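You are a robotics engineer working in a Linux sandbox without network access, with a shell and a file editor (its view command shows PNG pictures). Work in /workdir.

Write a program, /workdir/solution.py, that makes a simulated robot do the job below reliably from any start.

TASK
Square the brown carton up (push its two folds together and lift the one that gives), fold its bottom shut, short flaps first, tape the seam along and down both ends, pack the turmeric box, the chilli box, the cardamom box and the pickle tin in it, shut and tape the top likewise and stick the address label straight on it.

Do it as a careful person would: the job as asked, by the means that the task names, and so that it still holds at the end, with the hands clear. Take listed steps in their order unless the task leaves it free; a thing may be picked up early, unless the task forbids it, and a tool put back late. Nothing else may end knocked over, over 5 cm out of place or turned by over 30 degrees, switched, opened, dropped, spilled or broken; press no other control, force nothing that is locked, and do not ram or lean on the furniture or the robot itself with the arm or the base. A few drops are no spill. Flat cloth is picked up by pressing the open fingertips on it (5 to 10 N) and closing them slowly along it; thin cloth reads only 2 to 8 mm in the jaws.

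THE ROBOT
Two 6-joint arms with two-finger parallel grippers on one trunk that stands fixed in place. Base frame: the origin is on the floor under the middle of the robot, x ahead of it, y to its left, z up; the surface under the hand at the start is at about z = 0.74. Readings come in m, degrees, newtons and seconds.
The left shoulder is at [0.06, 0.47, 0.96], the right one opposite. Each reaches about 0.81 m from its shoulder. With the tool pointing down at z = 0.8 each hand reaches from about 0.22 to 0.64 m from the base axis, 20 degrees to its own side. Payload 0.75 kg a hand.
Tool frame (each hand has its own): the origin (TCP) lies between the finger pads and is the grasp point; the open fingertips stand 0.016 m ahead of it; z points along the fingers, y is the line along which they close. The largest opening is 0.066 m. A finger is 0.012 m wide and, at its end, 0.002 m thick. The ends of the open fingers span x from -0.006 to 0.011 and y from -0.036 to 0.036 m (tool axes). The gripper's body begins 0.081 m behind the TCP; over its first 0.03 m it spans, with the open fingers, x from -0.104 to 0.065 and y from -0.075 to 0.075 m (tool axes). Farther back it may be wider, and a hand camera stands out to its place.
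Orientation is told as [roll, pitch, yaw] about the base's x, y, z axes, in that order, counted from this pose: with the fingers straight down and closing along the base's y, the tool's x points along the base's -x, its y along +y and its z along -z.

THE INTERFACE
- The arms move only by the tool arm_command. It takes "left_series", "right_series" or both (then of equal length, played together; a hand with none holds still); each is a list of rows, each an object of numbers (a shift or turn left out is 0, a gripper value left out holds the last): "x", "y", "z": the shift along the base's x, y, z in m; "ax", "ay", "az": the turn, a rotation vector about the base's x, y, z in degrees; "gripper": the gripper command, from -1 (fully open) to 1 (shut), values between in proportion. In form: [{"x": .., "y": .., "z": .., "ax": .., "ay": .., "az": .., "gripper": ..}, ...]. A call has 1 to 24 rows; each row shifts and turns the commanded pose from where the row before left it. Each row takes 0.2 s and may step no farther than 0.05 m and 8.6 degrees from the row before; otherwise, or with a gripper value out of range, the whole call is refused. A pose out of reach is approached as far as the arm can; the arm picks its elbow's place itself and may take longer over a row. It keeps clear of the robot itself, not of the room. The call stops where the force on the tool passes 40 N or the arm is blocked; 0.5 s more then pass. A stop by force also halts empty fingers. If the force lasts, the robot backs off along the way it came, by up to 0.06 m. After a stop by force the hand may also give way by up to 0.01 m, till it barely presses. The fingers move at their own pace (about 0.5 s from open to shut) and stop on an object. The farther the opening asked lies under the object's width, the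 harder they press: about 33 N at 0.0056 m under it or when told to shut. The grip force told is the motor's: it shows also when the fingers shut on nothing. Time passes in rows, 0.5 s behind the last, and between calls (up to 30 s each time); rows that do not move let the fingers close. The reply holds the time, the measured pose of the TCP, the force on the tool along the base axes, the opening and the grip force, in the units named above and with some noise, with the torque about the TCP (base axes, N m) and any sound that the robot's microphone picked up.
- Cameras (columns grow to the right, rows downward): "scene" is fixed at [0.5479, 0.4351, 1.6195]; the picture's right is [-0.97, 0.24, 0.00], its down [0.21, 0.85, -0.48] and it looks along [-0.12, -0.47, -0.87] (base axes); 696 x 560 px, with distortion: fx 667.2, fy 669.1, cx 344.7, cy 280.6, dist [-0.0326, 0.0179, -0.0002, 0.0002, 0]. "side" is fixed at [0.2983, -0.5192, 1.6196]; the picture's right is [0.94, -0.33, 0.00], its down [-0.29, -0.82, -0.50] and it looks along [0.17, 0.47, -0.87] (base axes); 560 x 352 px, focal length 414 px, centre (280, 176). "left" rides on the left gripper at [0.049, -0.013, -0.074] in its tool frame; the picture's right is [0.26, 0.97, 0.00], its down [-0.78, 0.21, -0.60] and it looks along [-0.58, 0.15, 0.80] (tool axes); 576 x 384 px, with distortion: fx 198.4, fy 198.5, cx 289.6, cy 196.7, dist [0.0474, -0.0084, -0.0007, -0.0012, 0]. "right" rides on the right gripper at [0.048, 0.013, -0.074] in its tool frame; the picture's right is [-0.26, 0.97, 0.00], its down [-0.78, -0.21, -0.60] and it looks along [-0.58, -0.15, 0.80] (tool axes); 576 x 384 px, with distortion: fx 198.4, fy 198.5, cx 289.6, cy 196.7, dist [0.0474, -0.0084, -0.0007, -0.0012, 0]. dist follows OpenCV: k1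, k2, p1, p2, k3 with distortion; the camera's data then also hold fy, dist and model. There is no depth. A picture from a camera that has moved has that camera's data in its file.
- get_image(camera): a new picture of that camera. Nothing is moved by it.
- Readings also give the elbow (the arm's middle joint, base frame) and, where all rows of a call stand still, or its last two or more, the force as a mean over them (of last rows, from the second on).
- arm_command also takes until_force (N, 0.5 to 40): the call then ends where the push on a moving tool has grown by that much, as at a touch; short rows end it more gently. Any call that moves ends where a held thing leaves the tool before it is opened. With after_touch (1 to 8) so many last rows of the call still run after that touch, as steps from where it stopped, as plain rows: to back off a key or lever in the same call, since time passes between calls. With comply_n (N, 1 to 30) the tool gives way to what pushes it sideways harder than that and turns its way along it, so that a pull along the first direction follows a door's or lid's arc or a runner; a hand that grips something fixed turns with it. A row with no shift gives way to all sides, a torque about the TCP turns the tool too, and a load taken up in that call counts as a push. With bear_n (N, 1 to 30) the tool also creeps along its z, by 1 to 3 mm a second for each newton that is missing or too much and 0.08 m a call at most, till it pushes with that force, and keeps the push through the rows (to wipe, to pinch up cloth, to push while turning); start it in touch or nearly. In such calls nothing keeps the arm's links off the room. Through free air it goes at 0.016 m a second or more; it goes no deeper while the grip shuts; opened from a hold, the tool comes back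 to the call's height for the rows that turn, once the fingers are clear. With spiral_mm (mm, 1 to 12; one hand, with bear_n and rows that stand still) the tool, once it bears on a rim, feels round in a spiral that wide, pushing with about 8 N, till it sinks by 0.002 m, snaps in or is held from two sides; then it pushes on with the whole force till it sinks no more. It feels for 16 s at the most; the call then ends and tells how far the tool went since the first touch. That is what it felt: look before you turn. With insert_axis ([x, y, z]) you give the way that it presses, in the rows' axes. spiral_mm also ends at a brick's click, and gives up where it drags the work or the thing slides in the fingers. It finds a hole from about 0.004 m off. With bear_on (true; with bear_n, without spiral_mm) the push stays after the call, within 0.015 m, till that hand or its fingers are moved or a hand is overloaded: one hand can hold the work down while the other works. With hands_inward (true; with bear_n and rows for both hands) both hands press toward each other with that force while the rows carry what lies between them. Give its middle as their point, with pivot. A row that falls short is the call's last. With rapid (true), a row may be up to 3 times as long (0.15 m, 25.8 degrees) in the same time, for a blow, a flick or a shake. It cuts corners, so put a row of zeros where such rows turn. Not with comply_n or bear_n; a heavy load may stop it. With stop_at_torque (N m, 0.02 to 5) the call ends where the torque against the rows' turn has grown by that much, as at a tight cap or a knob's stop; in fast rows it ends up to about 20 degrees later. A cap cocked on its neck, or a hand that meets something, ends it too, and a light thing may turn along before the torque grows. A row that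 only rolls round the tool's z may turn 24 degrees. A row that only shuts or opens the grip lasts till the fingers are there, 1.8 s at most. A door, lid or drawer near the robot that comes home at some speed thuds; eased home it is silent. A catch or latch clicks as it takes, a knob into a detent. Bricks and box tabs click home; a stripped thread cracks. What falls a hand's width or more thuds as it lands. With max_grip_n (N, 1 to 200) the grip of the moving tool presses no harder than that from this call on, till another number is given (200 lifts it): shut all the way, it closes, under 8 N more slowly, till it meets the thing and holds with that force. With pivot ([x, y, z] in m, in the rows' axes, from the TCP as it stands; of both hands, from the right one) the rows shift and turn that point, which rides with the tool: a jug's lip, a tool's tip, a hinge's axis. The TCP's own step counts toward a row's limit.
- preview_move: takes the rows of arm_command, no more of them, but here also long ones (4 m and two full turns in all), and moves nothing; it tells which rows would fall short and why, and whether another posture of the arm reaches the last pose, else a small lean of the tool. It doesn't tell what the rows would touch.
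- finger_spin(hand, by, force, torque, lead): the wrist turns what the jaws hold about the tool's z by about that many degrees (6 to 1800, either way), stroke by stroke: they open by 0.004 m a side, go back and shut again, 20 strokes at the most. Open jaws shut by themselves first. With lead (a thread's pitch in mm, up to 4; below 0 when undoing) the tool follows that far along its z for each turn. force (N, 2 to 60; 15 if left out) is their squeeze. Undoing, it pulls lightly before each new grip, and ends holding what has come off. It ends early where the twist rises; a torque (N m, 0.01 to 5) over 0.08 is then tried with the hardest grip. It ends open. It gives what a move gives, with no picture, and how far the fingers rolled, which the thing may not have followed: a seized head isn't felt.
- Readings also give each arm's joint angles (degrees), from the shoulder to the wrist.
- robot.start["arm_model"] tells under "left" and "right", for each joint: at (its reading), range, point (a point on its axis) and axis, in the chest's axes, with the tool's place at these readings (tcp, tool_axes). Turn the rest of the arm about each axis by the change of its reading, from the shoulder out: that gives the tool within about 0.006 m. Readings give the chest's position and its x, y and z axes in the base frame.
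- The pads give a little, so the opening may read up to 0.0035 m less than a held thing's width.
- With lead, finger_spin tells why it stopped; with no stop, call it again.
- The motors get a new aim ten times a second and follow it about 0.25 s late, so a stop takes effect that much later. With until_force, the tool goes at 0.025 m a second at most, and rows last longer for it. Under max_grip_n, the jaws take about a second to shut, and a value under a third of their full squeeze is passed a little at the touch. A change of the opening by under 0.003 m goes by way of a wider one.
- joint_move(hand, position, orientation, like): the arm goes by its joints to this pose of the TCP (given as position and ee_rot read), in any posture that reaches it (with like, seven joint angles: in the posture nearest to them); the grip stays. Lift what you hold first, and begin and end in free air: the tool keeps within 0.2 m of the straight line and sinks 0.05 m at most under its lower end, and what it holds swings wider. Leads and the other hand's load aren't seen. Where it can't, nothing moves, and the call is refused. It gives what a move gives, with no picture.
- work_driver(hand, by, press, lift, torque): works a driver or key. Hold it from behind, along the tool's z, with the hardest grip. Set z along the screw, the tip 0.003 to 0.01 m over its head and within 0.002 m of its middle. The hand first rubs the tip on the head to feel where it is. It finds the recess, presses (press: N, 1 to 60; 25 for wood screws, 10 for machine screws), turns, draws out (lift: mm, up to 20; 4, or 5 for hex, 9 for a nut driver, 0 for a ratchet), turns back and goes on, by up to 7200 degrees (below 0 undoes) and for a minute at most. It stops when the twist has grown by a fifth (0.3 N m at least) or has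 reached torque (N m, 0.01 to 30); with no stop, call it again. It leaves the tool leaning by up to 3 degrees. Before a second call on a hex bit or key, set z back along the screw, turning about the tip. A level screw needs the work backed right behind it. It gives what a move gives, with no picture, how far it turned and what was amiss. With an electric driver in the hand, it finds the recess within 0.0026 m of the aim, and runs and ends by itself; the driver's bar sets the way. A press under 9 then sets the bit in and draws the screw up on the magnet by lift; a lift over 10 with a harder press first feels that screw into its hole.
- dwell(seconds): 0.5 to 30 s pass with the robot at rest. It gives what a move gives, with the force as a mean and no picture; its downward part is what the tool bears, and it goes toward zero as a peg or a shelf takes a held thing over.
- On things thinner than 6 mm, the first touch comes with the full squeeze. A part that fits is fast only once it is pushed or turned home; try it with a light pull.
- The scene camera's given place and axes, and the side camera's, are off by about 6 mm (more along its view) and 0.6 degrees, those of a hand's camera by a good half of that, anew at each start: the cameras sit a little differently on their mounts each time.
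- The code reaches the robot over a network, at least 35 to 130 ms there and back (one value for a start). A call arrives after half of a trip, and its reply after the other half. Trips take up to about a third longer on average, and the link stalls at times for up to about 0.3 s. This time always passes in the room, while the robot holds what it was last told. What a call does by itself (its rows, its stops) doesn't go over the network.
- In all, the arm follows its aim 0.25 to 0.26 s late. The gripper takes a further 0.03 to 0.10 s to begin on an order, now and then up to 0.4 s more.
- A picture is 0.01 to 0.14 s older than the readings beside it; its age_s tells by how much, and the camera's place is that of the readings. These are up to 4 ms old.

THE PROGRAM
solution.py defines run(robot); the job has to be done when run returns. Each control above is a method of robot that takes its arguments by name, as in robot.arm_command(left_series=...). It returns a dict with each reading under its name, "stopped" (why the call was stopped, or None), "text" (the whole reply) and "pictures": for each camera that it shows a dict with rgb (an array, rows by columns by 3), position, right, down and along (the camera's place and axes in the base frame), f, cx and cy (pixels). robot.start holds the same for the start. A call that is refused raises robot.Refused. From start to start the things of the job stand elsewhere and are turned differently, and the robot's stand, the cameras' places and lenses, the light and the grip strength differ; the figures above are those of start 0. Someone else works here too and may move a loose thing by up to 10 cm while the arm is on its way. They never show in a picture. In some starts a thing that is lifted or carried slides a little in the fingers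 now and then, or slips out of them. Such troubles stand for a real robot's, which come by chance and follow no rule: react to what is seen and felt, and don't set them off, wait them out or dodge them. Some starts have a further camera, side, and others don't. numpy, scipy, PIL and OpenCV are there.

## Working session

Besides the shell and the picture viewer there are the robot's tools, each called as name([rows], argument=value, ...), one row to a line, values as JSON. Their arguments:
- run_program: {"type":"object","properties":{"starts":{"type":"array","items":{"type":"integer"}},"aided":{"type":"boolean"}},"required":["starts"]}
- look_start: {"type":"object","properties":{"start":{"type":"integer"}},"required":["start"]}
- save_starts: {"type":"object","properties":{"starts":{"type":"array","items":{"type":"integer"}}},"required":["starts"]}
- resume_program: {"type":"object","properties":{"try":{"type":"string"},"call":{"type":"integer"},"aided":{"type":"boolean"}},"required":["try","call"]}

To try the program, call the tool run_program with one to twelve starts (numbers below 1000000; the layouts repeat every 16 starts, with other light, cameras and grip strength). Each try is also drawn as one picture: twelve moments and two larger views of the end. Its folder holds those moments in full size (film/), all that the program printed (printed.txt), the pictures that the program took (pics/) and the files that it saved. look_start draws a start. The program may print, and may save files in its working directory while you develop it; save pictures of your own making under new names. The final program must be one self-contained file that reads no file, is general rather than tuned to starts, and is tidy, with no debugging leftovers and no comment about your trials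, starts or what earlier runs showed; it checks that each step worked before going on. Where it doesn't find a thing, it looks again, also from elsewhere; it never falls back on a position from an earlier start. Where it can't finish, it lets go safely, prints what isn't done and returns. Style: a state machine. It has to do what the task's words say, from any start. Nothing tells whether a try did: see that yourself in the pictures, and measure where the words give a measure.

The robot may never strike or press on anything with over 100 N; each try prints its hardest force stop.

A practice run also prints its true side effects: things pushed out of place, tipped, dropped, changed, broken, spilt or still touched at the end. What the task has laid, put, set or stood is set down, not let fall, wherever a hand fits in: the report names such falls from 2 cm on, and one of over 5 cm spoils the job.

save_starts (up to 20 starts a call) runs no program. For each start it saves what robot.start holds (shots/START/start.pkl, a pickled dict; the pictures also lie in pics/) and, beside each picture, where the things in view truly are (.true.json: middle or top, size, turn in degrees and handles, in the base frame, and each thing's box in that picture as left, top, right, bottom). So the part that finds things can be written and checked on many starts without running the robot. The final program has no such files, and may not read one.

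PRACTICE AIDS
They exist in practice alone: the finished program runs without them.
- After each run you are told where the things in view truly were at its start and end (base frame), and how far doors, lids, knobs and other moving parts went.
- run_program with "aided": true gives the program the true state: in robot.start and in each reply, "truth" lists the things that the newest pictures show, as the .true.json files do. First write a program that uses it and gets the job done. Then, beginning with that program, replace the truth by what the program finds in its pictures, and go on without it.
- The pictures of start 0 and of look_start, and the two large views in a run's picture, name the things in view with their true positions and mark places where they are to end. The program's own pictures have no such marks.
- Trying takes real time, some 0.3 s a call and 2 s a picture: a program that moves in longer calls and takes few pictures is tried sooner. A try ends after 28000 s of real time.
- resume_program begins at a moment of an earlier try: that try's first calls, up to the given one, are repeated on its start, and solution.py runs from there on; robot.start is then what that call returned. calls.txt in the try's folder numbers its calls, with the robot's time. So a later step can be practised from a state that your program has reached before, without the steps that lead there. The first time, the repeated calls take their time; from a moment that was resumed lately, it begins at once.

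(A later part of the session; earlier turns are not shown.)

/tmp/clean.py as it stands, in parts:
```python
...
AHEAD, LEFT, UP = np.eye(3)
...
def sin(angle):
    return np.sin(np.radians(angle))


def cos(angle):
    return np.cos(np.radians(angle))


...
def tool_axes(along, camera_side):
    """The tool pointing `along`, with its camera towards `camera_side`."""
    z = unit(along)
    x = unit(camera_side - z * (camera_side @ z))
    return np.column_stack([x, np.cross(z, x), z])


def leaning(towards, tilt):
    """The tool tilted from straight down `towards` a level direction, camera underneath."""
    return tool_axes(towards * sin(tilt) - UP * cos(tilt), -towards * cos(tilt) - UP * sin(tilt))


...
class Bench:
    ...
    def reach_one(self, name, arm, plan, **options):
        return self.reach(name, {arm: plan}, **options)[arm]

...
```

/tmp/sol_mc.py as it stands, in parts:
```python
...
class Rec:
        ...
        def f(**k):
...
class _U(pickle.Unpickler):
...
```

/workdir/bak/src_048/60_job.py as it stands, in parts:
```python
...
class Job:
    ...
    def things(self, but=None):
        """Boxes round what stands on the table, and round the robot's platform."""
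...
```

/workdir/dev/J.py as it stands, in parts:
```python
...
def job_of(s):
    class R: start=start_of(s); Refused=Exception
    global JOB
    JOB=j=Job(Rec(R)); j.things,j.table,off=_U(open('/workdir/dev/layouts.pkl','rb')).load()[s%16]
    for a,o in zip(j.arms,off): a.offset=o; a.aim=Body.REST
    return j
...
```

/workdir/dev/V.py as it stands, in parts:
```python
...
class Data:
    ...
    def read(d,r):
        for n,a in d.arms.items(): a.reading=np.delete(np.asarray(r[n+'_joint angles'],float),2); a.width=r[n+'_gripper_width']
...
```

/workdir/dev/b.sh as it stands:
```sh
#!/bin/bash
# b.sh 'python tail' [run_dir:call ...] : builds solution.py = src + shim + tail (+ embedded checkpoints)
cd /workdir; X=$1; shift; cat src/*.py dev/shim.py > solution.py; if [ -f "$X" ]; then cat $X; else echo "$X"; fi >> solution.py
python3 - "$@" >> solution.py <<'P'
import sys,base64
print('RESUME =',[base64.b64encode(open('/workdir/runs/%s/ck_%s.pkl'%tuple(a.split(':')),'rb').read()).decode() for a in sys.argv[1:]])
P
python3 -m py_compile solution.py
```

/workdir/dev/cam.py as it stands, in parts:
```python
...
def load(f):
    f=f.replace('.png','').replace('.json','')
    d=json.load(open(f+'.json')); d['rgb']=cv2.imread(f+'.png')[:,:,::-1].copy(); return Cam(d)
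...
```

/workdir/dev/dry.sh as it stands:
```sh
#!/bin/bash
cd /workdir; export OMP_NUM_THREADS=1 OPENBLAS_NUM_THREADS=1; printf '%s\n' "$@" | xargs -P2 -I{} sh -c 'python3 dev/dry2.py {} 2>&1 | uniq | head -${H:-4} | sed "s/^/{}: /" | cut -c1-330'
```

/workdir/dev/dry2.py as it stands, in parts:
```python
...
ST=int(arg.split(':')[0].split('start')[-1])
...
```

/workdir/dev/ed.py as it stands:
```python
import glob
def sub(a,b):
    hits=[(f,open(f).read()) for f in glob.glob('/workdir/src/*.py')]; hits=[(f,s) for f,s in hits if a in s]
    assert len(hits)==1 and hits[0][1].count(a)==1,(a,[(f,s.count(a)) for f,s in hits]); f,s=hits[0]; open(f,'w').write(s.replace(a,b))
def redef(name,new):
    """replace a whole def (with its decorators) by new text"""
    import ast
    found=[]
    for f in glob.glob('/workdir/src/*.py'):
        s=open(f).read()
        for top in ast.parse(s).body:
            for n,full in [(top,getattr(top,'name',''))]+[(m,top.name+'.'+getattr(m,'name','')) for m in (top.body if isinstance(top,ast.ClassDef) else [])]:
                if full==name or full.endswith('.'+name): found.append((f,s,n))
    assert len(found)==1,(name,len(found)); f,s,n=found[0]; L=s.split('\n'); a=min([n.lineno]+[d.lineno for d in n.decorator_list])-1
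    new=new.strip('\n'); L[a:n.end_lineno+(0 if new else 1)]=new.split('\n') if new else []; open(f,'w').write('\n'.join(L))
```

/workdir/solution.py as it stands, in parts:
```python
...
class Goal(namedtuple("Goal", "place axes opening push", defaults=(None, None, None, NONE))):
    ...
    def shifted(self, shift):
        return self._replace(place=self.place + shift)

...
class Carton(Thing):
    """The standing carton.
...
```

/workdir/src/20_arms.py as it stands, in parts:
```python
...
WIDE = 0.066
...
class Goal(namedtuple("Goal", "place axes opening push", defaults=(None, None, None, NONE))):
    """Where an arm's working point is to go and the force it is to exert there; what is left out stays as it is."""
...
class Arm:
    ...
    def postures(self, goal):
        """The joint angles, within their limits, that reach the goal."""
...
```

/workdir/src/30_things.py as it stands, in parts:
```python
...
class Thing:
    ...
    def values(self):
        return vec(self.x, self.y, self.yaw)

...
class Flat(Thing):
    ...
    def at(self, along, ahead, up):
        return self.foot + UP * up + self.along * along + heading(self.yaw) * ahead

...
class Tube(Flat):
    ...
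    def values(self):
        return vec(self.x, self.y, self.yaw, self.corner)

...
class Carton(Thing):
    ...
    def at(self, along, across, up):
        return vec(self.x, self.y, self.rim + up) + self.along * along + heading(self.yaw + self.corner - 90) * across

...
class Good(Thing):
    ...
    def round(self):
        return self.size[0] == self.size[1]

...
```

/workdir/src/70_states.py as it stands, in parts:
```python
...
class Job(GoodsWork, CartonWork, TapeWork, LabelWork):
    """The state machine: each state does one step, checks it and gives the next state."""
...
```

View /workdir/v/a.png

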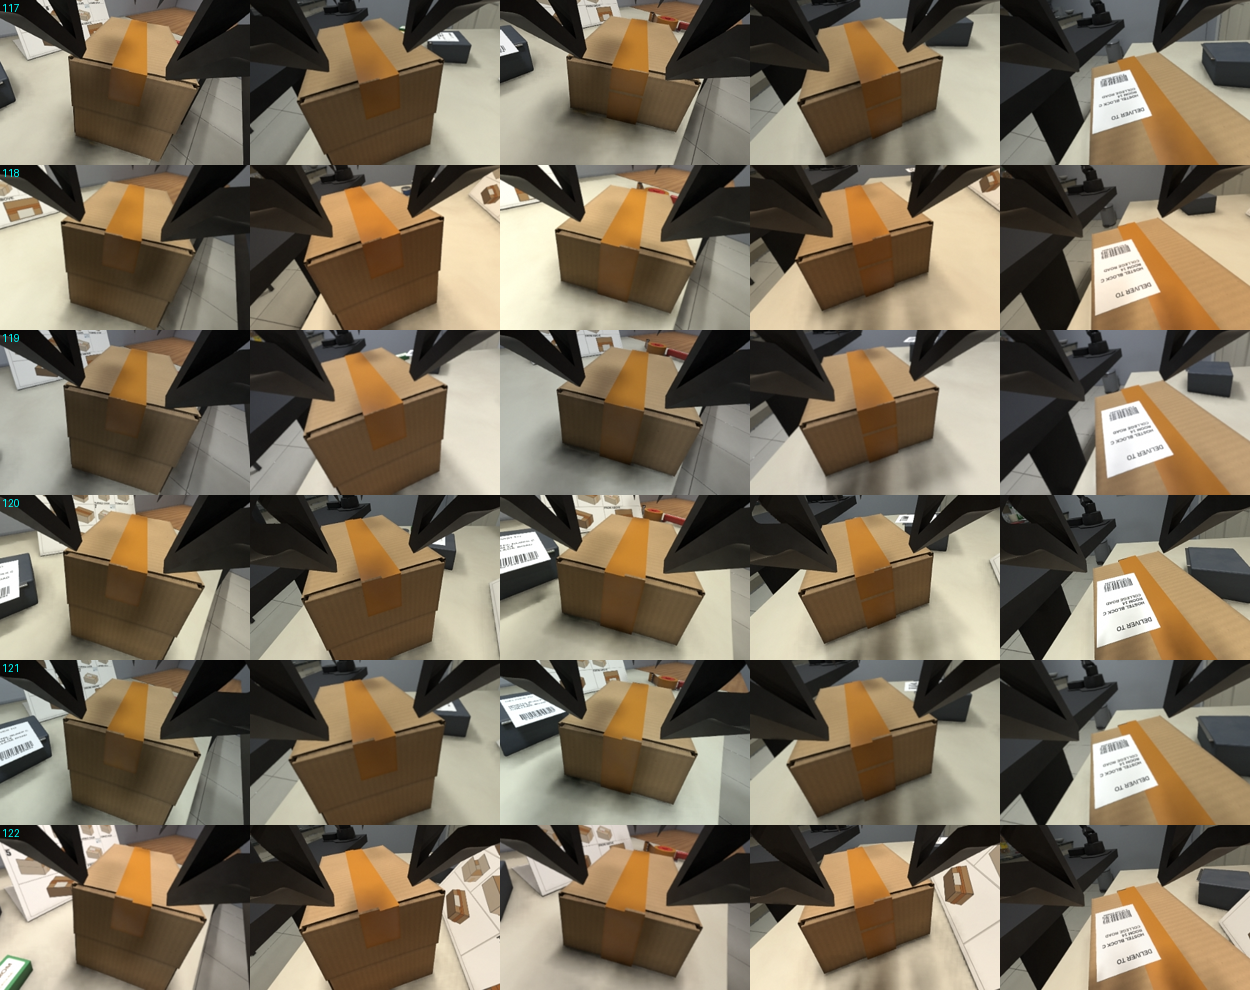

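View /workdir/v/b.png

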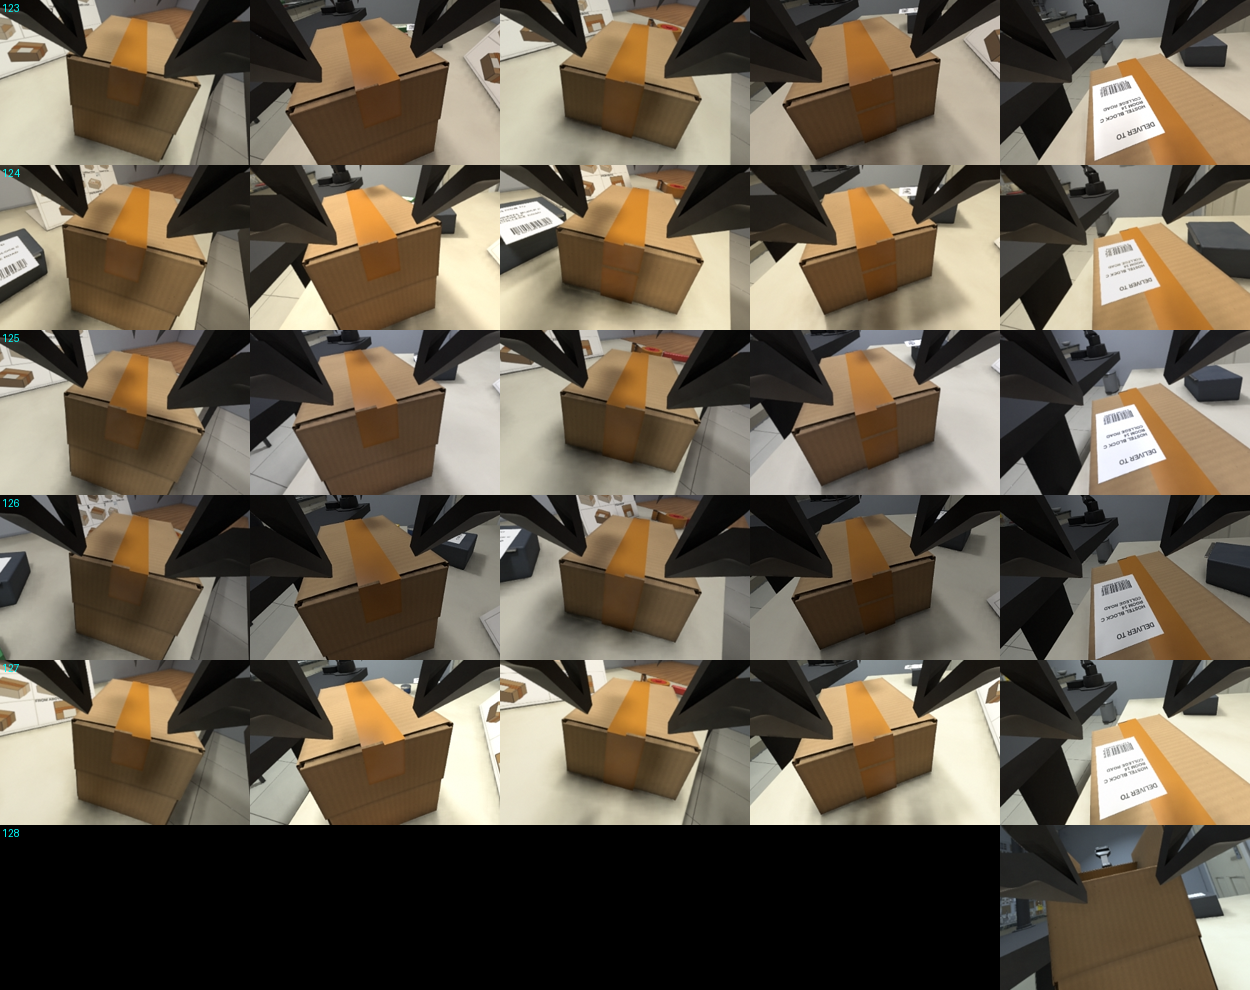

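View /workdir/runs/080_start128/film.png

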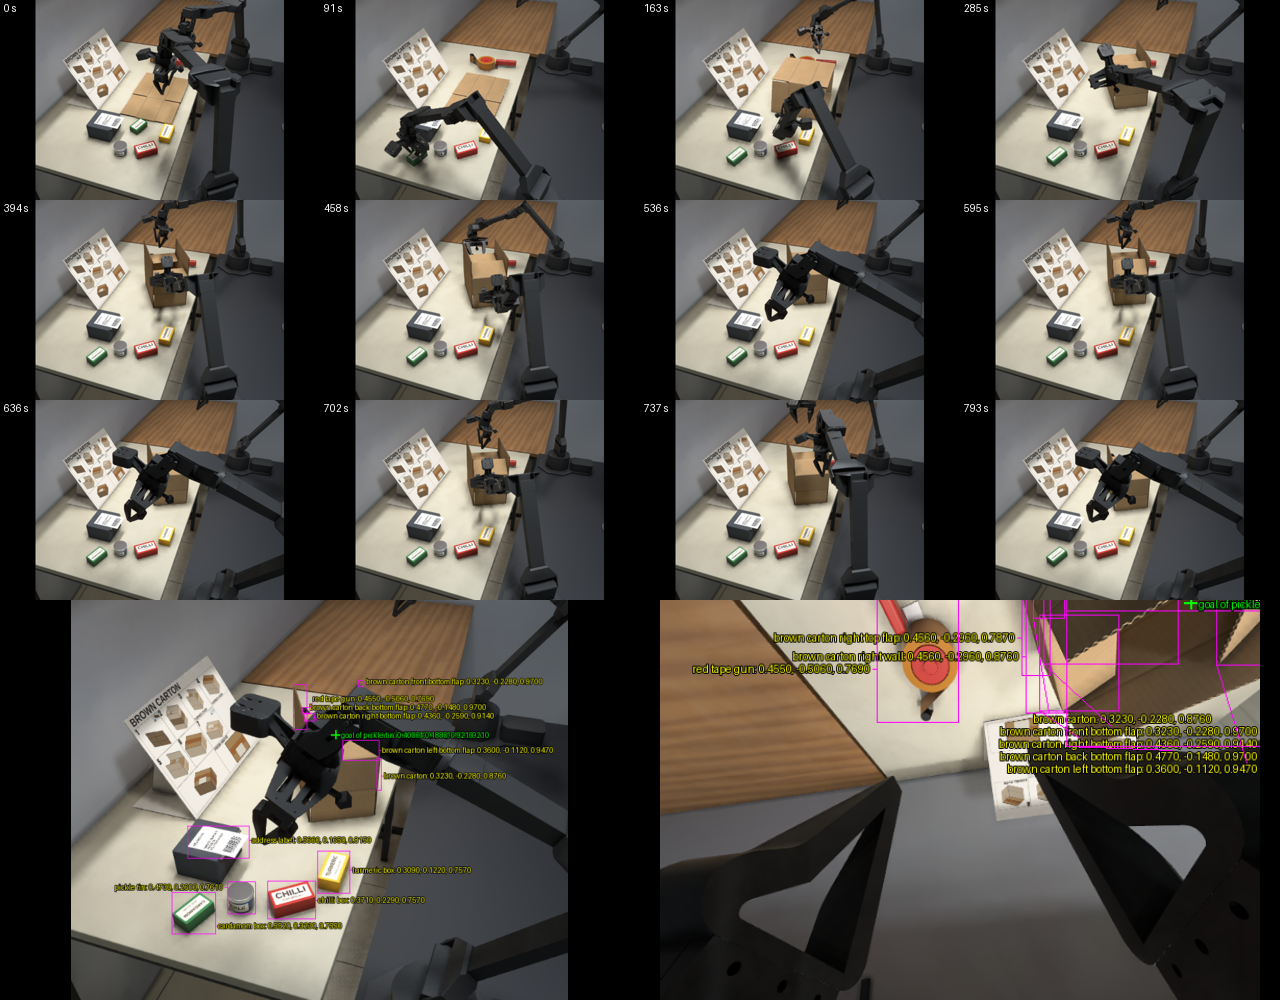

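```bash
cd /workdir && dev/b.sh /tmp/std.txt >/dev/null; sed -n 1,232p src/20_arms.py; cat dev/mock.py; cat /tmp/std.txt
```

```text
# ---------------------------------------------------------------- arms

WIDE = 0.066
FINGERTIP = vec(0.002, 0, 0.016)
PLATFORM = Box(vec(0, 0, 0.6), np.eye(3), vec(0.17, 0.7, 0.23))


class Goal(namedtuple("Goal", "place axes opening push", defaults=(None, None, None, NONE))):
    """Where an arm's working point is to go and the force it is to exert there; what is left out stays as it is."""

    def shifted(self, shift):
        return self._replace(place=self.place + shift)

    def pushing(self, force):
        return self._replace(push=force)


class Arm:
    """Kinematics of one arm, and what it was last told.

    True joint angles are the readings plus `offset`. Moves are planned in true
    angles and sent as the poses that the robot would read there.
    """
    ELBOW, FOREARM, HAND = vec(0.05955, 0, 0.3), 0.3, 0.1997
    LOW = vec(-170, -99, 33, -169, -100, -169)
    HIGH = vec(170, 65, 165, 169, 121, 169)
    OFFSET_SPREAD = vec(1.3, 0.6, 0.6, 2.7, 2.7, 2.7)
    FRICTION = vec(0.15, 0.85, 0.45, 0.05, 0.15, 0.15)  # how far each joint trails its aim
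    STIFFNESS = np.radians(vec(50, 250, 227, 78, 60, 12))  # N m per degree

    def __init__(self, name):
        self.name = name
        self.sign = 1 if name == "right" else -1
        self.shoulder = vec(0.06, -0.47 * self.sign, 0.96)
        self.offset = np.zeros(6)
        self.trailing = np.zeros(6)
        self.point, self.push = FINGERTIP, NONE
        self.reading = self.width = self.aim = self.told = None
        self.hold(None)

    def hold(self, thing, weight=0.0, balls=()):
        """Note what the hand holds, with balls round it in tool axes."""
        self.held, self.weight, self.load = thing, weight, np.reshape(balls, (-1, 4))

    def chain(self, q):
        """Elbow, wrist, TCP and tool axes."""
        upper = about_z(self.sign * q[0]) @ about_y(q[1])
        fore = upper @ about_y(q[2])
        axes = fore @ about_z(self.sign * q[3]) @ about_y(q[4]) @ about_z(self.sign * q[5])
        elbow = self.shoulder + upper @ self.ELBOW
        wrist = elbow + fore[:, 2] * self.FOREARM
        return elbow, wrist, wrist + axes[:, 2] * self.HAND, axes

    def pose(self, q):
        _, _, tcp, axes = self.chain(q)
        return Goal(tcp + axes @ self.point, axes)

    def postures(self, goal):
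        """The joint angles, within their limits, that reach the goal."""
        wrist = goal.place - goal.axes @ (self.point + UP * self.HAND) - self.shoulder
        upper = norm(self.ELBOW)
        crook = np.degrees(np.arctan2(self.ELBOW[0], self.ELBOW[2]))
        c = (wrist @ wrist - upper ** 2 - self.FOREARM ** 2) / (2 * upper * self.FOREARM)
        if abs(c) > 1:
            return []
        bend = np.degrees(np.arccos(c))
        lift = np.degrees(np.arctan2(norm(wrist[:2]), wrist[2])
                          - np.arctan2(self.FOREARM * sin(bend), upper + self.FOREARM * c))
        m = (about_z(bearing(wrist)) @ about_y(lift + bend)).T @ goal.axes
        pitch = np.degrees(np.arccos(np.clip(m[2, 2], -1, 1)))
        found = [vec(self.sign * bearing(wrist), lift - crook, bend + crook, self.sign * bearing(s * m[:, 2]),
                     s * pitch, self.sign * bearing(s * vec(-m[2, 0], m[2, 1]))) for s in (1, -1)]
        return [q for q in found if np.all((q - self.offset > self.LOW) & (q - self.offset < self.HIGH))]

    def follow(self, q, goal):
        """The posture for a goal near the pose at q, or None."""
        found = [p for p in self.postures(goal) if np.abs(p - q).max() < 60]
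        return found[0] if found else None

    def balls(self, q, opening):
        """Balls round the fingers, hand, load and forearm."""
        elbow, wrist, tcp, axes = self.chain(q)
        hand = np.vstack([hand_balls(opening), self.load])
        hand[:, :3] = tcp + hand[:, :3] @ axes.T
        return np.vstack([hand, np.c_[np.linspace(wrist, elbow, 7), np.full(7, 0.035)]])

    def room_along(self, path, boxes, bend=18, fitting=np.any):
        """The least gap to the boxes at the path's goals, in the best posture; -1 where it is out of reach."""
        def room(q):
            gaps = []
            for goal in path:
                q = self.follow(q, goal)
                if q is None or abs(q[4]) < bend:
                    return -1
                gaps.append(clearance(self.balls(q, path[0].opening or WIDE), boxes))
            return min(gaps)
        return max(map(room, filter(fitting, self.postures(path[0]))), default=-1)

    def first_possible(self, paths, boxes=()):
        """The first of the paths that the arm can follow from where it is, clear of any boxes.

        The robot keeps off its platform by the angles that it reads, so there those count too.
        """
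        def clear(q):
            return (clearance(self.balls(q, self.width), boxes) > 0.004
                    and clearance(self.balls(q - self.offset, self.width), [PLATFORM]) > 0.011)
        for path in paths:
            rows = plan_lines({self: path}, {self: self.aim})
            if rows and (not boxes or all(clear(row[self][0]) for row in rows)):
                return path
        raise Trouble("the %s arm does not reach" % self.name)

    def strain(self, q):
        """How far the joints yield to the push and to the load's weight."""
        def work(angles):
            _, _, tcp, axes = self.chain(angles)
            return (tcp + axes @ self.point) @ self.push + (tcp + axes @ self.point * 0.4)[2] * self.weight
        return np.degrees([work(q + d) - work(q - d) for d in np.eye(6) / 2]) / self.STIFFNESS

    @property
    def goal(self):
        return self.pose(self.aim)._replace(push=self.push)

    @property
    def hand(self):
        return Frame(*self.chain(self.reading + self.offset)[2:])

    @property
    def now(self):
        return self.pose(self.reading + self.offset)

    def by(self, shift, opening=None):
        return Goal(self.goal.place + shift, None, opening)

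    def back(self, distance, opening=None):
        return self.by(-self.goal.axes[:, 2] * distance, opening)

    def settle(self):
        """Take the readings as what the arm is being told; right only where it presses on nothing."""
        self.push = NONE
        self.told = self.chain(self.reading + self.FRICTION * self.trailing + self.strain(self.reading))[2:]

    def row(self, q, opening, push=NONE):
        """The row of arm_command that takes the arm on to the true angles q."""
        before = self.aim + self.strain(self.aim)
        self.aim, self.push = q, push
        q = q + self.strain(q)
        self.trailing = np.clip(self.trailing + (q - before) / 0.15, -1, 1)
        tcp, axes = self.chain(q - self.offset + self.FRICTION * self.trailing)[2:]
        shift, twist = tcp - self.told[0], rotvec(axes @ self.told[1].T)
        shift *= 0.0499 / max(0.0499, norm(shift))
        twist *= 8.55 / max(8.55, norm(twist))
        self.told = self.told[0] + shift, turn(twist) @ self.told[1]
        row = dict(zip(("x", "y", "z", "ax", "ay", "az"), map(float, np.r_[shift, twist])))
        if opening is not None:
            row["gripper"] = float(np.clip(1 - 2 * opening / WIDE, -1, 1))
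        return row


def hand_balls(opening):
    half = opening / 2
    side = [(x, half + r, z, r) for z, r, xs in ((0.012, 0.003, (-0.003, 0.008)), (-0.005, 0.004, (-0.008, 0.01)),
                                                 (-0.025, 0.007, (-0.011, 0.012)), (-0.05, 0.011, (-0.017, 0.017)))
            for x in xs] + [(0, 0.058, -0.095, 0.017), (0, 0.03, -0.095, 0.022)]
    middle = [(0.054, 0.013, -0.087, 0.012), (0.054, -0.013, -0.087, 0.012), (-0.081, 0, -0.105, 0.027),
              (-0.045, 0, -0.12, 0.02), (0, 0, -0.115, 0.033), (0, 0, -0.155, 0.033)]
    return np.array(side + [(x, -y, z, r) for x, y, z, r in side] + middle)


def wrist_down(q):
    return q[4] > 0


def wrist_for_gun(q):
    return q[4] > 0 and q[5] > 0


def between(start, end, part):
    return Goal(start.place + (end.place - start.place) * part,
                turn(rotvec(end.axes @ start.axes.T) * part) @ start.axes, end.opening,
                start.push + (end.push - start.push) * part)


def completed(goal, before):
    if goal.place is None:
        goal = goal._replace(place=before.place, push=before.push)
    return goal._replace(axes=before.axes) if goal.axes is None else goal


def carried(goal, middle, *stages):
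    """The goals of a hand on a thing that makes each (shift, turn about its middle) in turn."""
    path = [goal]
    for shift, twist in stages:
        count = int(norm(twist) / 6) + 1
        part = turn(twist / count)
        for _ in range(count):
            place, axes, _, push = path[-1]
            path.append(Goal(middle + part @ (place - middle) + shift / count, part @ axes, None, part @ push))
            middle = middle + shift / count
    return path[1:]


def plan_lines(paths, starts, step=0.035):
    """Rows of {arm: (angles, opening)} along straight lines through the goals, the arms in step.

    Gives None where a line leaves the arm's reach.
    """
    rows, q, pushes = [], dict(starts), {arm: arm.push for arm in paths}
    for k in range(max(map(len, paths.values()))):
        legs = {}
        for arm, path in paths.items():
            start = arm.pose(q[arm])._replace(push=pushes[arm])
            legs[arm] = start, completed(path[k] if k < len(path) else Goal(), start)
            pushes[arm] = legs[arm][1].push
        count = 1.0
        for arm, (start, end) in legs.items():
            length, angle = norm(end.place - start.place), norm(rotvec(end.axes @ start.axes.T))
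            count = max(count, length / step, angle / 7, (length + np.radians(angle) * norm(arm.point)) / 0.04,
                        norm(end.push - start.push) / 3)
        done, stride = 0.0, 1 / np.ceil(count)
        while done < 1 - 1e-6:
            for share in (1, 1 / 2, 1 / 4, 1 / 8, 1 / 16):
                part = min(1.0, done + stride * share)
                new = {arm: arm.follow(q[arm], between(*legs[arm], part)) for arm in paths}
                if all(p is not None and np.abs(p - q[arm]).max() < 12 for arm, p in new.items()):
                    break
            else:
                return None
            done, q = part, new
            rows.append({arm: (q[arm], *between(*legs[arm], part)[2:]) for arm in paths})
    return rows

def _layout(rng):
    LAY = _U(open('/workdir/dev/layouts.pkl','rb')).load()
    near = rng.choice([.25, .3, .35], p=[.47, .43, .1]); left = rng.choice([.28, .33, .38, .43, .48], p=[.14, .32, .16, .24, .14])
    def pts(t): return np.array([(*b.at(vec(u, v, 0))[:2], .745, 0) for b in ([t.patch()[1]] if isinstance(t, Flat) else t.boxes()) for u in np.linspace(-1, 1, 11) for v in np.linspace(-1, 1, 11) if b.sides == 4 or u * u + v * v <= 1])
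    while 1:
        T = {}; slots = list(GOODS)
        if rng.random() < .35: rng.shuffle(slots)
        for name, slot in zip(['carton', 'feeder', 'gun', *GOODS], ['carton', 'feeder', 'gun', *slots]):
            for _ in range(6):
                th, tb, _ = LAY[rng.integers(16)]; t = th[slot]
                t = replace(th[name], x=t.x - tb.near + near + rng.normal() * .012, y=t.y - tb.left + left + rng.normal() * .012, table=.74, yaw=rng.uniform(0, 180) if name in GOODS else t.yaw + rng.normal() * 2.5)
                P = pts(t)
                if P[:, 0].min() > near - (.03 if name == 'carton' else 0) and clearance(P, [b._replace(middle=vec(*b.middle[:2], .745)) for o in T.values() for b in ([o.patch()[1]] if isinstance(o, Flat) else o.boxes())]) > rng.uniform(.004, .025): T[name] = t; break
            else: break
        else: return T, Table(.74, near, left)
def _survey(j):
    j.tour(j.TOUR); j.things, j.table, off = _U(open('/workdir/dev/layouts.pkl','rb')).load()[ST % 16]
    if ST >= 16: rng = np.random.default_rng(ST); off = [rng.normal(size=6) * a.OFFSET_SPREAD * .9 for a in j.arms]
    if ST >= 1000: j.things, j.table = _layout(rng)
    for a, o in zip(j.arms, off): a.offset = o; j.body.start_afresh(a)
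Bench.survey = _survey
def _search(e, thing, views, area, others=()):
    e.last = ''; e.seen = replace(thing); return e.seen, Fit(thing.values, np.zeros(3), 1, 100)
Eyes.search = _search
fit = lambda build, start, *a, **k: Fit(np.array(start, float) + (vec(0,0,0,0,_droop(),0) if len(start) == 6 else 0), np.zeros(3), 1, 100)
View.tint_step = lambda v, p, o: np.ones(len(p))
Arm.strain = lambda a, q: np.zeros(6)
_play = Body.play
def _play2(b, rows, **k):
    gap = 1
    for row in rows[::2]:
        m, t = [a.balls(row[a][0] if a in row else a.aim, a.width) for a in b.arms]; gap = min(gap, (np.linalg.norm(m[:, None, :3] - t[:, :3], axis=2) - m[:, 3:] - t[:, 3]).min())
    if gap < .025: log('  near', caller().split(':')[0], int(gap * 1000))
    return _play(b, rows, **k)
Body.play = _play2
_caller = caller
def caller(): return next((f'{f.name}:{f.lineno}' for f in traceback.extract_stack()[::-1] if f.name not in ('_play2', 'caller', 'new', '_', '<lambda>', 'move', 'move_one', 'move_both', 'reach', 'reach_one', 'reach_both', '<dictcomp>', 'see', 'approach', '<listcomp>')), '')
def _play2(b, rows, **k):
    gap = 1
    for row in rows[::2]:
        qs = [row[a][0] if a in row else a.aim for a in b.arms]; R = b.right; load = R.load
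        if type(R.held) is Gun: R.load = load[[0, 1, 3]]
        m, t = [a.balls(q, a.width) for a, q in zip(b.arms, qs)]; R.load = load; gap = min(gap, (np.linalg.norm(m[:, None, :3] - t[:, :3], axis=2) - m[:, 3:] - t[:, 3]).min())
        if type(R.held) is Gun: gap = min(gap, clearance(m, [R.held.solids(Frame(*R.chain(qs[1])[2:]).carrying(Gun.in_jaws(np.zeros(6))))[2][1]]))
    if gap < .025: log('  near', caller().split(':')[0], int(gap * 1000))
    return _play(b, rows, **k)
Body.play = _play2

def _droop():
    import os
    names = [f.name for f in traceback.extract_stack()]; d = [float(x) for x in os.environ.get('DROOP', '2,2').split(',')]
    return d[1] if 'tape_seam' in names or 'tape_left_end' in names else d[0]
import os as _os
_sides = [int(x) for x in _os.environ.get('SIDE', '').split()]
_ts = Job.taped_side
Job.taped_side = lambda j: (_ts(j), _sides.pop(0) if _sides else 0)[1]
if _os.environ.get('SOMEONE'):
    _rng = np.random.default_rng(ST + 7); _left = [int(_rng.integers(0, 10))]
    def _search2(e, thing, views, area, others=()):
        r = _search(e, thing, views, area, others); names = [f.name for f in traceback.extract_stack()]
        if 'lift_good' in names or 'take_gun' in names:
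            _left[0] -= 1
            if _left[0] == -1:
                j = JOB; name = getattr(thing, 'name', 'gun')
                for _ in range(200):
                    d = heading(_rng.uniform(0, 360)) * _rng.uniform(.06, .1); t = replace(thing, x=thing.x + d[0], y=thing.y + d[1])
                    b = t.balls() if name != 'gun' else np.array([(*t.frame.at(x[:3]), x[3]) for x in t.BALLS])
                    if clearance(b, j.obstacles(name, 'table')) > .012 and (b[:, 0] - b[:, 3]).min() > j.table.near + .005 and (b[:, 1] + b[:, 3]).max() < j.table.left:
                        print('someone', name, mm(thing.foot[:2]), '->', mm(t.foot[:2]), 'yaw %d' % wrap(t.yaw, 180), 'done', j.done); e.seen = t; return t, r[1]
        return r
    Eyes.search = _search2
STOP = lambda j,n,k: (n=='recover' and k>5) or j.body.time>1700 or (n=='tape' and k>5)
```

```bash
cd /workdir && sed -n '/def work_place/,/def at_folds/p' src/60_job.py | head -60; cat > /tmp/mc.py <<'E'
exec(open('/workdir/dev/J.py').read())
j=job_of(0); arm=j.right; b=j.body
c=j.things['carton']=j.work_place; print(c); c.x,c.y=.400,-.188
def paths(c,arm,flap=0):
    def grip(side, angle, out=0.06, opening=None):
        spoke = UP * cos(angle) + arm.sign * c.across * sin(angle)
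        return Goal(c.at(-arm.sign * 0.088, -arm.sign * c.WIDTH / 2, c.STEP) + spoke * out, tool_axes(arm.sign * c.along, side * spoke), opening)
    return [[grip(side, flap, 0.12, 0.04)] + [grip(side, a) for a in np.linspace(flap, 72, 13)] for side in (-1, 1)]
arm.offset=np.zeros(6); L,H=arm.LOW,arm.HIGH; arm.LOW=L-30; arm.HIGH=H+30
for a in j.arms:
  a.LOW=L-30; a.HIGH=H+30
  for p in paths(c,a):
    print(a.name,'side')
    for g in p[:2]+p[4::3]: print([np.round(q).astype(int).tolist() for q in a.postures(g)])
print('short')
for g in [Goal(c.at(-0.12, 0.015, u), leaning(c.across, 15), WIDE) for u in (.06,-.03)]: print([np.round(q).astype(int).tolist() for q in arm.postures(g)])
E
python3 /tmp/mc.py | cut -c1-250
```

```text
    def work_place(self):
        """Where the carton is shut and taped: well on the table and in reach of both hands."""
        if isinstance(self.carton, Carton) and self.carton.upright:
            return Carton(0.436, -0.145, 27, self.table.height)
        return Carton(np.clip(self.table.near + 0.115, 0.41, 0.427), -0.19, 27, self.table.height)

    @property
    def packing_place(self):
        return Carton(0.44, -0.22, 0, self.table.height, upright=True)

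    @property
    def holding(self):
        """The left hand pressing the long flaps down, a finger on each."""
        c = self.carton
        return Goal(c.at(0.074, 0, 0.007), leaning(-c.along, 42), WIDE, -UP * 16 - c.along * 2)

    @staticmethod
    def at_fold(flat, arm, along, up, tilt, ahead=-0.01):
        return Goal(flat.at(along, ahead, up), leaning(arm.sign * flat.along, tilt), 0.05)

    def squaring_way(self, flat, arm, beyond=0.0):
        """Where a hand goes to open the flat carton; for the left one, last, where the push makes it yield to."""
        left = ((0.256, 0.04, 18), (0.256, 0.002, 18), (0.234 - beyond, 0.002, 18), (0.24, 0.01, 36),
                (0.242, 0.014, 45), (0.244, 0.017, 54), (0.254, 0.007, 52, 0.004))
        right = (-0.186, 0.04, 22), (-0.186, 0.004, 22), (-0.128, 0.055, 17), (-0.09, 0.15, 10), (0.07, 0.17, 22)
        return [self.at_fold(flat, arm, *step) for step in (left if arm is self.left else right)]

    def goods_keep_out(self, site):
        """Balls round the left hand, and boxes round the carton, while it is opened at a site and stood up."""
        hand = [self.left.balls(q, 0.05) for goal in self.squaring_way(site, self.left)[1::3]
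                for q in self.left.postures(goal)[:1]]
        swept = [site.with_values(values).patch()[1] for values in np.linspace(self.carton.values, site.values, 4)[1:]]
        standing = self.work_place.patch()[1]._replace(half=vec(0.11, 0.19, 0.3))
        return np.vstack(hand), ([] if site is self.carton else swept) + [standing]

    def suits(self, site, margin):
        """Whether the carton can be opened at a site once the goods are out of the way."""
        fixed = self.obstacles("carton", "table", *GOODS)
        rim = np.array([(*site.at(along, ahead, 0.02), 0)
                        for along in np.linspace(-0.17, 0.24, 15) for ahead in (0, 0.1365)])

        def can_work(arm):
            return (arm.room_along(self.squaring_way(site, arm, 1.5 * margin), fixed, 12 + 300 * margin) > margin / 2
                    and any(arm.room_along(path[:2], fixed, 12) > 0.002 + margin / 2
                            for path, _ in self.tube_grips(Tube(*site.values, site.table, 70), arm)))
        return (min(site.at(along, 0, 0)[0] for along in (-0.17, 0.24)) > self.table.near + 0.04 + margin
                and abs(site.yaw) < 22 and clearance(rim, fixed) > 0.008 + margin and all(map(can_work, self.arms)))

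    def squaring_site(self):
        """The site for opening the carton that takes the least dragging, turning and clearing; the goods in its way."""
        flat, best = self.carton, None
        moves = [(np.hypot(x, y) / 50 + effort, vec(x / 50, y / 50, twist)) for x in range(-8, 4) for y in range(-7, 9)
                 for effort, twist in ((0.03, 0), (0.15, -flat.yaw)) if x or y]
        for effort, move in [(0, NONE)] + sorted(moves, key=lambda pair: pair[0]):
            site, margin = (flat.with_values(flat.values + move), 0.01) if effort else (flat, 0)
            if (best is None or effort < best[0]) and self.suits(site, margin):
                keep_out = self.goods_keep_out(site)
                goods = [good for good in self.goods if self.in_the_way(good, keep_out, 0.005 + margin)]
                effort += sum(1 if good.name in self.stuck else 0.05 for good in goods)
                if best is None or effort < best[0]:
Carton(x=np.float64(0.41), y=-0.19, yaw=27, table=np.float64(0.7396913301198631), upright=False, corner=90.0, flaps=array([0., 0., 0., 0.]))
left side
[[51, 27, 94, 158, 33, -161], [51, 27, 94, -22, -33, 19]]
[[51, 33, 96, 162, 41, -166], [51, 33, 96, -18, -41, 14]]
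[[54, 33, 97, 166, 41, 173], [54, 33, 97, -14, -41, -7]]
[[56, 34, 98, 169, 42, 152], [56, 34, 98, -11, -42, -28]]
[[58, 35, 98, 172, 44, 132], [58, 35, 98, -8, -44, -48]]
[[59, 37, 99, 174, 46, 112], [59, 37, 99, -6, -46, -68]]
left side
[[51, 27, 94, 158, 33, 19], [51, 27, 94, -22, -33, -161]]
[[51, 34, 96, 162, 41, 14], [51, 34, 96, -18, -41, -166]]
[[53, 34, 97, 166, 42, -7], [53, 34, 97, -14, -42, 173]]
[[56, 34, 98, 169, 43, -28], [56, 34, 98, -11, -43, 152]]
[[57, 36, 98, 172, 44, -48], [57, 36, 98, -8, -44, 132]]
[[58, 38, 98, 173, 46, -67], [58, 38, 98, -7, -46, 113]]
right side
[[-4, 20, 106, 71, 115, -130], [-4, 20, 106, -109, -115, 50]]
[[-4, 27, 108, 67, 111, -139], [-4, 27, 108, -113, -111, 41]]
[[-3, 30, 104, 69, 111, -119], [-3, 30, 104, -111, -111, 61]]
[[-2, 33, 100, 70, 111, -100], [-2, 33, 100, -110, -111, 80]]
[[-1, 36, 97, 70, 110, -82], [-1, 36, 97, -110, -110, 98]]
[[0, 39, 94, 70, 109, -65], [0, 39, 94, -110, -109, 115]]
right side
[[-4, 20, 106, 71, 115, 50], [-4, 20, 106, -109, -115, -130]]
[[-4, 27, 108, 67, 111, 40], [-4, 27, 108, -113, -111, -140]]
[[-3, 30, 104, 68, 111, 60], [-3, 30, 104, -112, -111, -120]]
[[-2, 33, 100, 69, 110, 79], [-2, 33, 100, -111, -110, -101]]
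[[-1, 36, 97, 70, 110, 97], [-1, 36, 97, -110, -110, -83]]
[[0, 39, 95, 70, 109, 114], [0, 39, 95, -110, -109, -66]]
short
[[24, 8, 94, 1, 64, -4], [24, 8, 94, -179, -64, 176]]
[[24, 13, 104, 1, 48, -4], [24, 13, 104, -179, -48, 176]]
```

```bash
cd /workdir && cat >> dev/mock.py <<'E'
if _os.environ.get('JITTER'):
    _jr = np.random.default_rng(ST + 11); _pc = Job.place_carton
    def place_carton(j):
        nxt = _pc(j)
        if nxt.__name__ == 'shut':
            c, p = j.carton, j.work_place; d = np.clip(_jr.normal(size=3) * (.007, .007, 2.2), (-.012, -.011, -4.8), (.012, .011, 4.8)); c.x, c.y, c.yaw = p.x + d[0], p.y + d[1], p.yaw + d[2]
            j.jit = np.round(d * (1000, 1000, 1))
        return nxt
    Job.place_carton = place_carton
    _rec = Job.recover
    def recover(j):
        print('   off', [np.round(a.offset).astype(int).tolist() for a in j.arms], 'jit', getattr(j, 'jit', 0), 'done', j.done, [l for l in open('log.txt') if 'XX' in l][-1:]); sys.stdout.flush(); _os._exit(0)
    import sys
    Job.recover = recover
E
sed -i 's/a.OFFSET_SPREAD \* .9 for/a.OFFSET_SPREAD * float(_os.environ.get("SPREAD", .9)) for/' dev/mock.py
cat > /tmp/off.py <<'E'
exec(open('/workdir/dev/J.py').read())
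O={}
for d in sorted(glob.glob('/workdir/runs/0[67]*')):
    fs=sorted(glob.glob(d+'/ck_*.pkl'),key=lambda f:int(f.split('ck_')[1][:-4]))
    if len(fs)>2:
        try: j=_U(open(fs[2],'rb')).load()[1]; O[d.split('start')[1]]=[a.offset for a in j.arms]
        except Exception as e: pass
A=np.array(list(O.values())).reshape(-1,6); print(len(A),A.mean(0).round(1),A.std(0).round(1),A.min(0).round(1),A.max(0).round(1))
E
python3 /tmp/off.py; time (SPREAD=1.7 JITTER=1 H=3 dev/dry.sh $(seq 200 263) | grep -v "dry ok\|is done")
```

```text
174 [ 0.2  0.  -0.  -0.7 -0.5  0. ] [0.9 0.2 0.3 2.3 1.3 2. ] [-1.5 -0.5 -0.8 -4.9 -3.  -3.7] [1.9 0.5 0.4 4.  1.8 5.5]
202: Trouble in shut: the right arm has no way to the carton.
202:    off [[4, -1, -1, -2, -5, 7], [2, 1, 1, -3, -6, 2]] jit [ 2. -7. -1.] done 1 ["  XX Trouble('the right arm has no way to the carton') ['shut:2231', 'fold_long_flaps:1734', 'crease_long_flap:1720', 'reach_one:1322', 'reach:1313', 'approach:552']\n"]
209: Trouble in shut: the right arm has no way to the carton.
209:    off [[-1, 0, -2, -1, 0, -10], [0, -1, 1, -4, -8, 5]] jit [-2. -3.  1.] done 1 ["  XX Trouble('the right arm has no way to the carton') ['shut:2231', 'fold_long_flaps:1734', 'crease_long_flap:1720', 'reach_one:1322', 'reach:1313', 'approach:552']\n"]
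228: Trouble in shut: the right arm has no way to the carton.
228:    off [[1, 1, 0, -1, 7, 7], [-1, -1, -1, 9, -2, -2]] jit [ -2. -11.   4.] done 1 ["  XX Trouble('the right arm has no way to the carton') ['shut:2231', 'fold_long_flaps:1734', 'crease_long_flap:1720', 'reach_one:1322', 'reach:1313', 'approach:552']\n"]
234: Trouble in shut: the right arm has no way to the carton.
234:    off [[1, 1, 1, 3, 0, 1], [-3, -1, 1, 2, -13, 9]] jit [2. 2. 4.] done 1 ["  XX Trouble('the right arm has no way to the carton') ['shut:2231', 'fold_long_flaps:1734', 'crease_long_flap:1720', 'reach_one:1322', 'reach:1313', 'approach:552']\n"]
242: Trouble in shut: the right arm has no way to the carton.
242:    off [[-3, -2, 0, -4, -9, 1], [3, 1, 0, 4, -4, -3]] jit [ 0. -1.  2.] done 1 ["  XX Trouble('the right arm has no way to the carton') ['shut:2231', 'fold_long_flaps:1734', 'crease_long_flap:1720', 'reach_one:1322', 'reach:1313', 'approach:552']\n"]
246: Trouble in shut: the right arm has no way to the carton.
246:    off [[0, 0, -1, 7, 1, -4], [3, -1, 0, -2, -8, -4]] jit [ 3. -8. -1.] done 1 ["  XX Trouble('the right arm has no way to the carton') ['shut:2231', 'fold_long_flaps:1734', 'crease_long_flap:1720', 'reach_one:1322', 'reach:1313', 'approach:552']\n"]
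251: Trouble in shut: the right arm has no way to the carton.
251:    off [[-1, 0, 2, -9, 4, 0], [-2, 0, -1, -1, -14, 3]] jit [6. 5. 0.] done 1 ["  XX Trouble('the right arm has no way to the carton') ['shut:2231', 'fold_long_flaps:1734', 'crease_long_flap:1720', 'reach_one:1322', 'reach:1313', 'approach:552']\n"]
260: Trouble in shut: the right arm has no way to the carton.
260:    off [[-1, 0, 1, 13, -2, 3], [0, 0, 1, -1, -9, 3]] jit [-3. -9.  4.] done 1 ["  XX Trouble('the right arm has no way to the carton') ['shut:2231', 'fold_long_flaps:1734', 'crease_long_flap:1720', 'reach_one:1322', 'reach:1313', 'approach:552']\n"]
real	4m29.304s
user	8m32.559s
sys	0m8.118s
```

```bash
cd /workdir && grep -n "def tool_axes" -A8 src/10_geometry.py && python3 - <<'E'
exec(open('/workdir/dev/ed.py').read())
sub('''        def grip(side, angle, out=0.06, opening=None):
            spoke = UP * cos(angle) + arm.sign * c.across * sin(angle)
            return Goal(c.at(-arm.sign * 0.088, -arm.sign * c.WIDTH / 2, c.STEP) + spoke * out,
                        tool_axes(arm.sign * c.along, side * spoke), opening)
        folding = self.reach_one("carton", arm, lambda: [
            [grip(side, c.flaps[flap], 0.12, 0.04)] + [grip(side, a) for a in np.linspace(c.flaps[flap], 72, 13)]
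            for side in (-1, 1)])[1:]
''','''        def grip(side, angle, out=0.06, opening=None, dip=0):
            spoke = UP * cos(angle) + arm.sign * c.across * sin(angle)
            return Goal(c.at(-arm.sign * 0.088, -arm.sign * c.WIDTH / 2, c.STEP) + spoke * out,
                        tool_axes(arm.sign * c.along * cos(dip) - spoke * sin(dip), side * spoke), opening)
        folding = self.reach_one("carton", arm, lambda: [
            [grip(side, c.flaps[flap], 0.12, 0.04, dip)] + [grip(side, a) for a in np.linspace(c.flaps[flap], 72, 13)]
            for dip, side in product((0, 12), (-1, 1))])[1:]
''')
E
cat > /tmp/s2.txt <<'E'
STOP = lambda j,n,k: n in ('recover','tape')
E
dev/b.sh /tmp/std.txt; SPREAD=1.7 JITTER=1 H=3 dev/dry.sh 202 209 228 242 246 260| cut -c1-150; dev/b.sh /tmp/s2.txt
```

```text
74:def tool_axes(along, camera_side):
75-    """The tool pointing `along`, with its camera towards `camera_side`."""
76-    z = unit(along)
77-    x = unit(camera_side - z * (camera_side @ z))
78-    return np.column_stack([x, np.cross(z, x), z])
79-
80-
81-def leaning(towards, tilt):
82-    """The tool tilted from straight down `towards` a level direction, camera underneath."""
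209: Trouble in shut: a move leads out of reach.
209:    off [[-1, 0, -2, -1, 0, -10], [0, -1, 1, -4, -8, 5]] jit [-2. -3.  1.] done 1 ["  XX Trouble('a move leads out of reach') ['shut:2231', 'fold_
228: Trouble in shut: a move leads out of reach.
228:    off [[1, 1, 0, -1, 7, 7], [-1, -1, -1, 9, -2, -2]] jit [ -2. -11.   4.] done 1 ["  XX Trouble('a move leads out of reach') ['shut:2231', 'fold
202: The job is done.
202: 202 dry ok, t 844.8 pics 224 cpu 8 {'find_things': 1, 'make_room': 2, 'square_up': 1, 'judge_opening': 1, 'stand': 1, 'place_carton': 3, 'shut': 
246: Trouble in shut: a move leads out of reach.
246:    off [[0, 0, -1, 7, 1, -4], [3, -1, 0, -2, -8, -4]] jit [ 3. -8. -1.] done 1 ["  XX Trouble('a move leads out of reach') ['shut:2231', 'fold_lo
242: The job is done.
242: 242 dry ok, t 875.6 pics 232 cpu 7 {'find_things': 1, 'make_room': 3, 'square_up': 1, 'judge_opening': 1, 'stand': 1, 'place_carton': 3, 'shut': 
260: Trouble in shut: the right arm has no way to the carton.
260:    off [[-1, 0, 1, 13, -2, 3], [0, 0, 1, -1, -9, 3]] jit [-3. -9.  4.] done 1 ["  XX Trouble('the right arm has no way to the carton') ['shut:223
```

```bash
cd /workdir && grep -h XX /tmp/dry/209/log.txt /tmp/dry/228/log.txt /tmp/dry/246/log.txt; sed -n '1746,1747p' solution.py; cat >> /tmp/mc.py <<'E'
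print('retreat')
for up,dx,dy,dyaw in ((0,0,0,0),(0,-.002,-.011,4),(1,0,0,0),(1,-.002,-.011,4),(1,.012,-.011,4),(0,.029,-.011,4)):
    c=Carton(.436+dx,-.145+dy,27+dyaw,.74,upright=True) if up else Carton(.41+dx,-.19+dy,27+dyaw,.74)
    for p in paths(c,arm)[1:]:
        print(up,dx,dy,dyaw,[[np.round(q).astype(int).tolist() for q in arm.postures(g)][0] for g in (p[0],p[1],p[-1],p[-1].shifted(-c.along*.045))])
E
python3 /tmp/mc.py | sed -n '/retreat/,$p'
```

```text
  XX Trouble('a move leads out of reach') ['shut:2231', 'fold_long_flaps:1746', 'move:431']
  XX Trouble('a move leads out of reach') ['shut:2231', 'fold_long_flaps:1746', 'move:431']
  XX Trouble('a move leads out of reach') ['shut:2231', 'fold_long_flaps:1746', 'move:431']
        body.move(right=self.right.by(-c.along * 0.045), step=0.012)

retreat
0 0 0 0 [[-4, 22, 103, 71, 115, 51], [-4, 29, 105, 67, 112, 41], [-1, 40, 92, 70, 110, 116], [-5, 44, 86, 68, 114, 118]]
0 -0.002 -0.011 4 [[-5, 25, 98, 69, 119, 51], [-5, 31, 100, 64, 116, 42], [-1, 43, 87, 68, 114, 117], [-5, 47, 79, 67, 119, 120]]
1 0 0 0 [[2, 35, 99, 72, 108, 43], [2, 44, 98, 70, 105, 36], [5, 56, 81, 73, 105, 113], [0, 58, 75, 71, 109, 116]]
1 -0.002 -0.011 4 [[1, 38, 94, 69, 112, 44], [1, 46, 93, 67, 109, 38], [4, 58, 75, 71, 109, 115], [0, 62, 67, 69, 114, 119]]
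1 0.012 -0.011 4 [[1, 40, 90, 70, 113, 47], [1, 48, 88, 67, 110, 40], [4, 60, 70, 72, 110, 118], [0, 64, 61, 71, 115, 122]]
0 0.029 -0.011 4 [[-4, 30, 89, 71, 120, 56], [-4, 36, 92, 67, 117, 47], [-1, 48, 77, 70, 116, 122], [-5, 52, 68, 70, 121, 126]]
```

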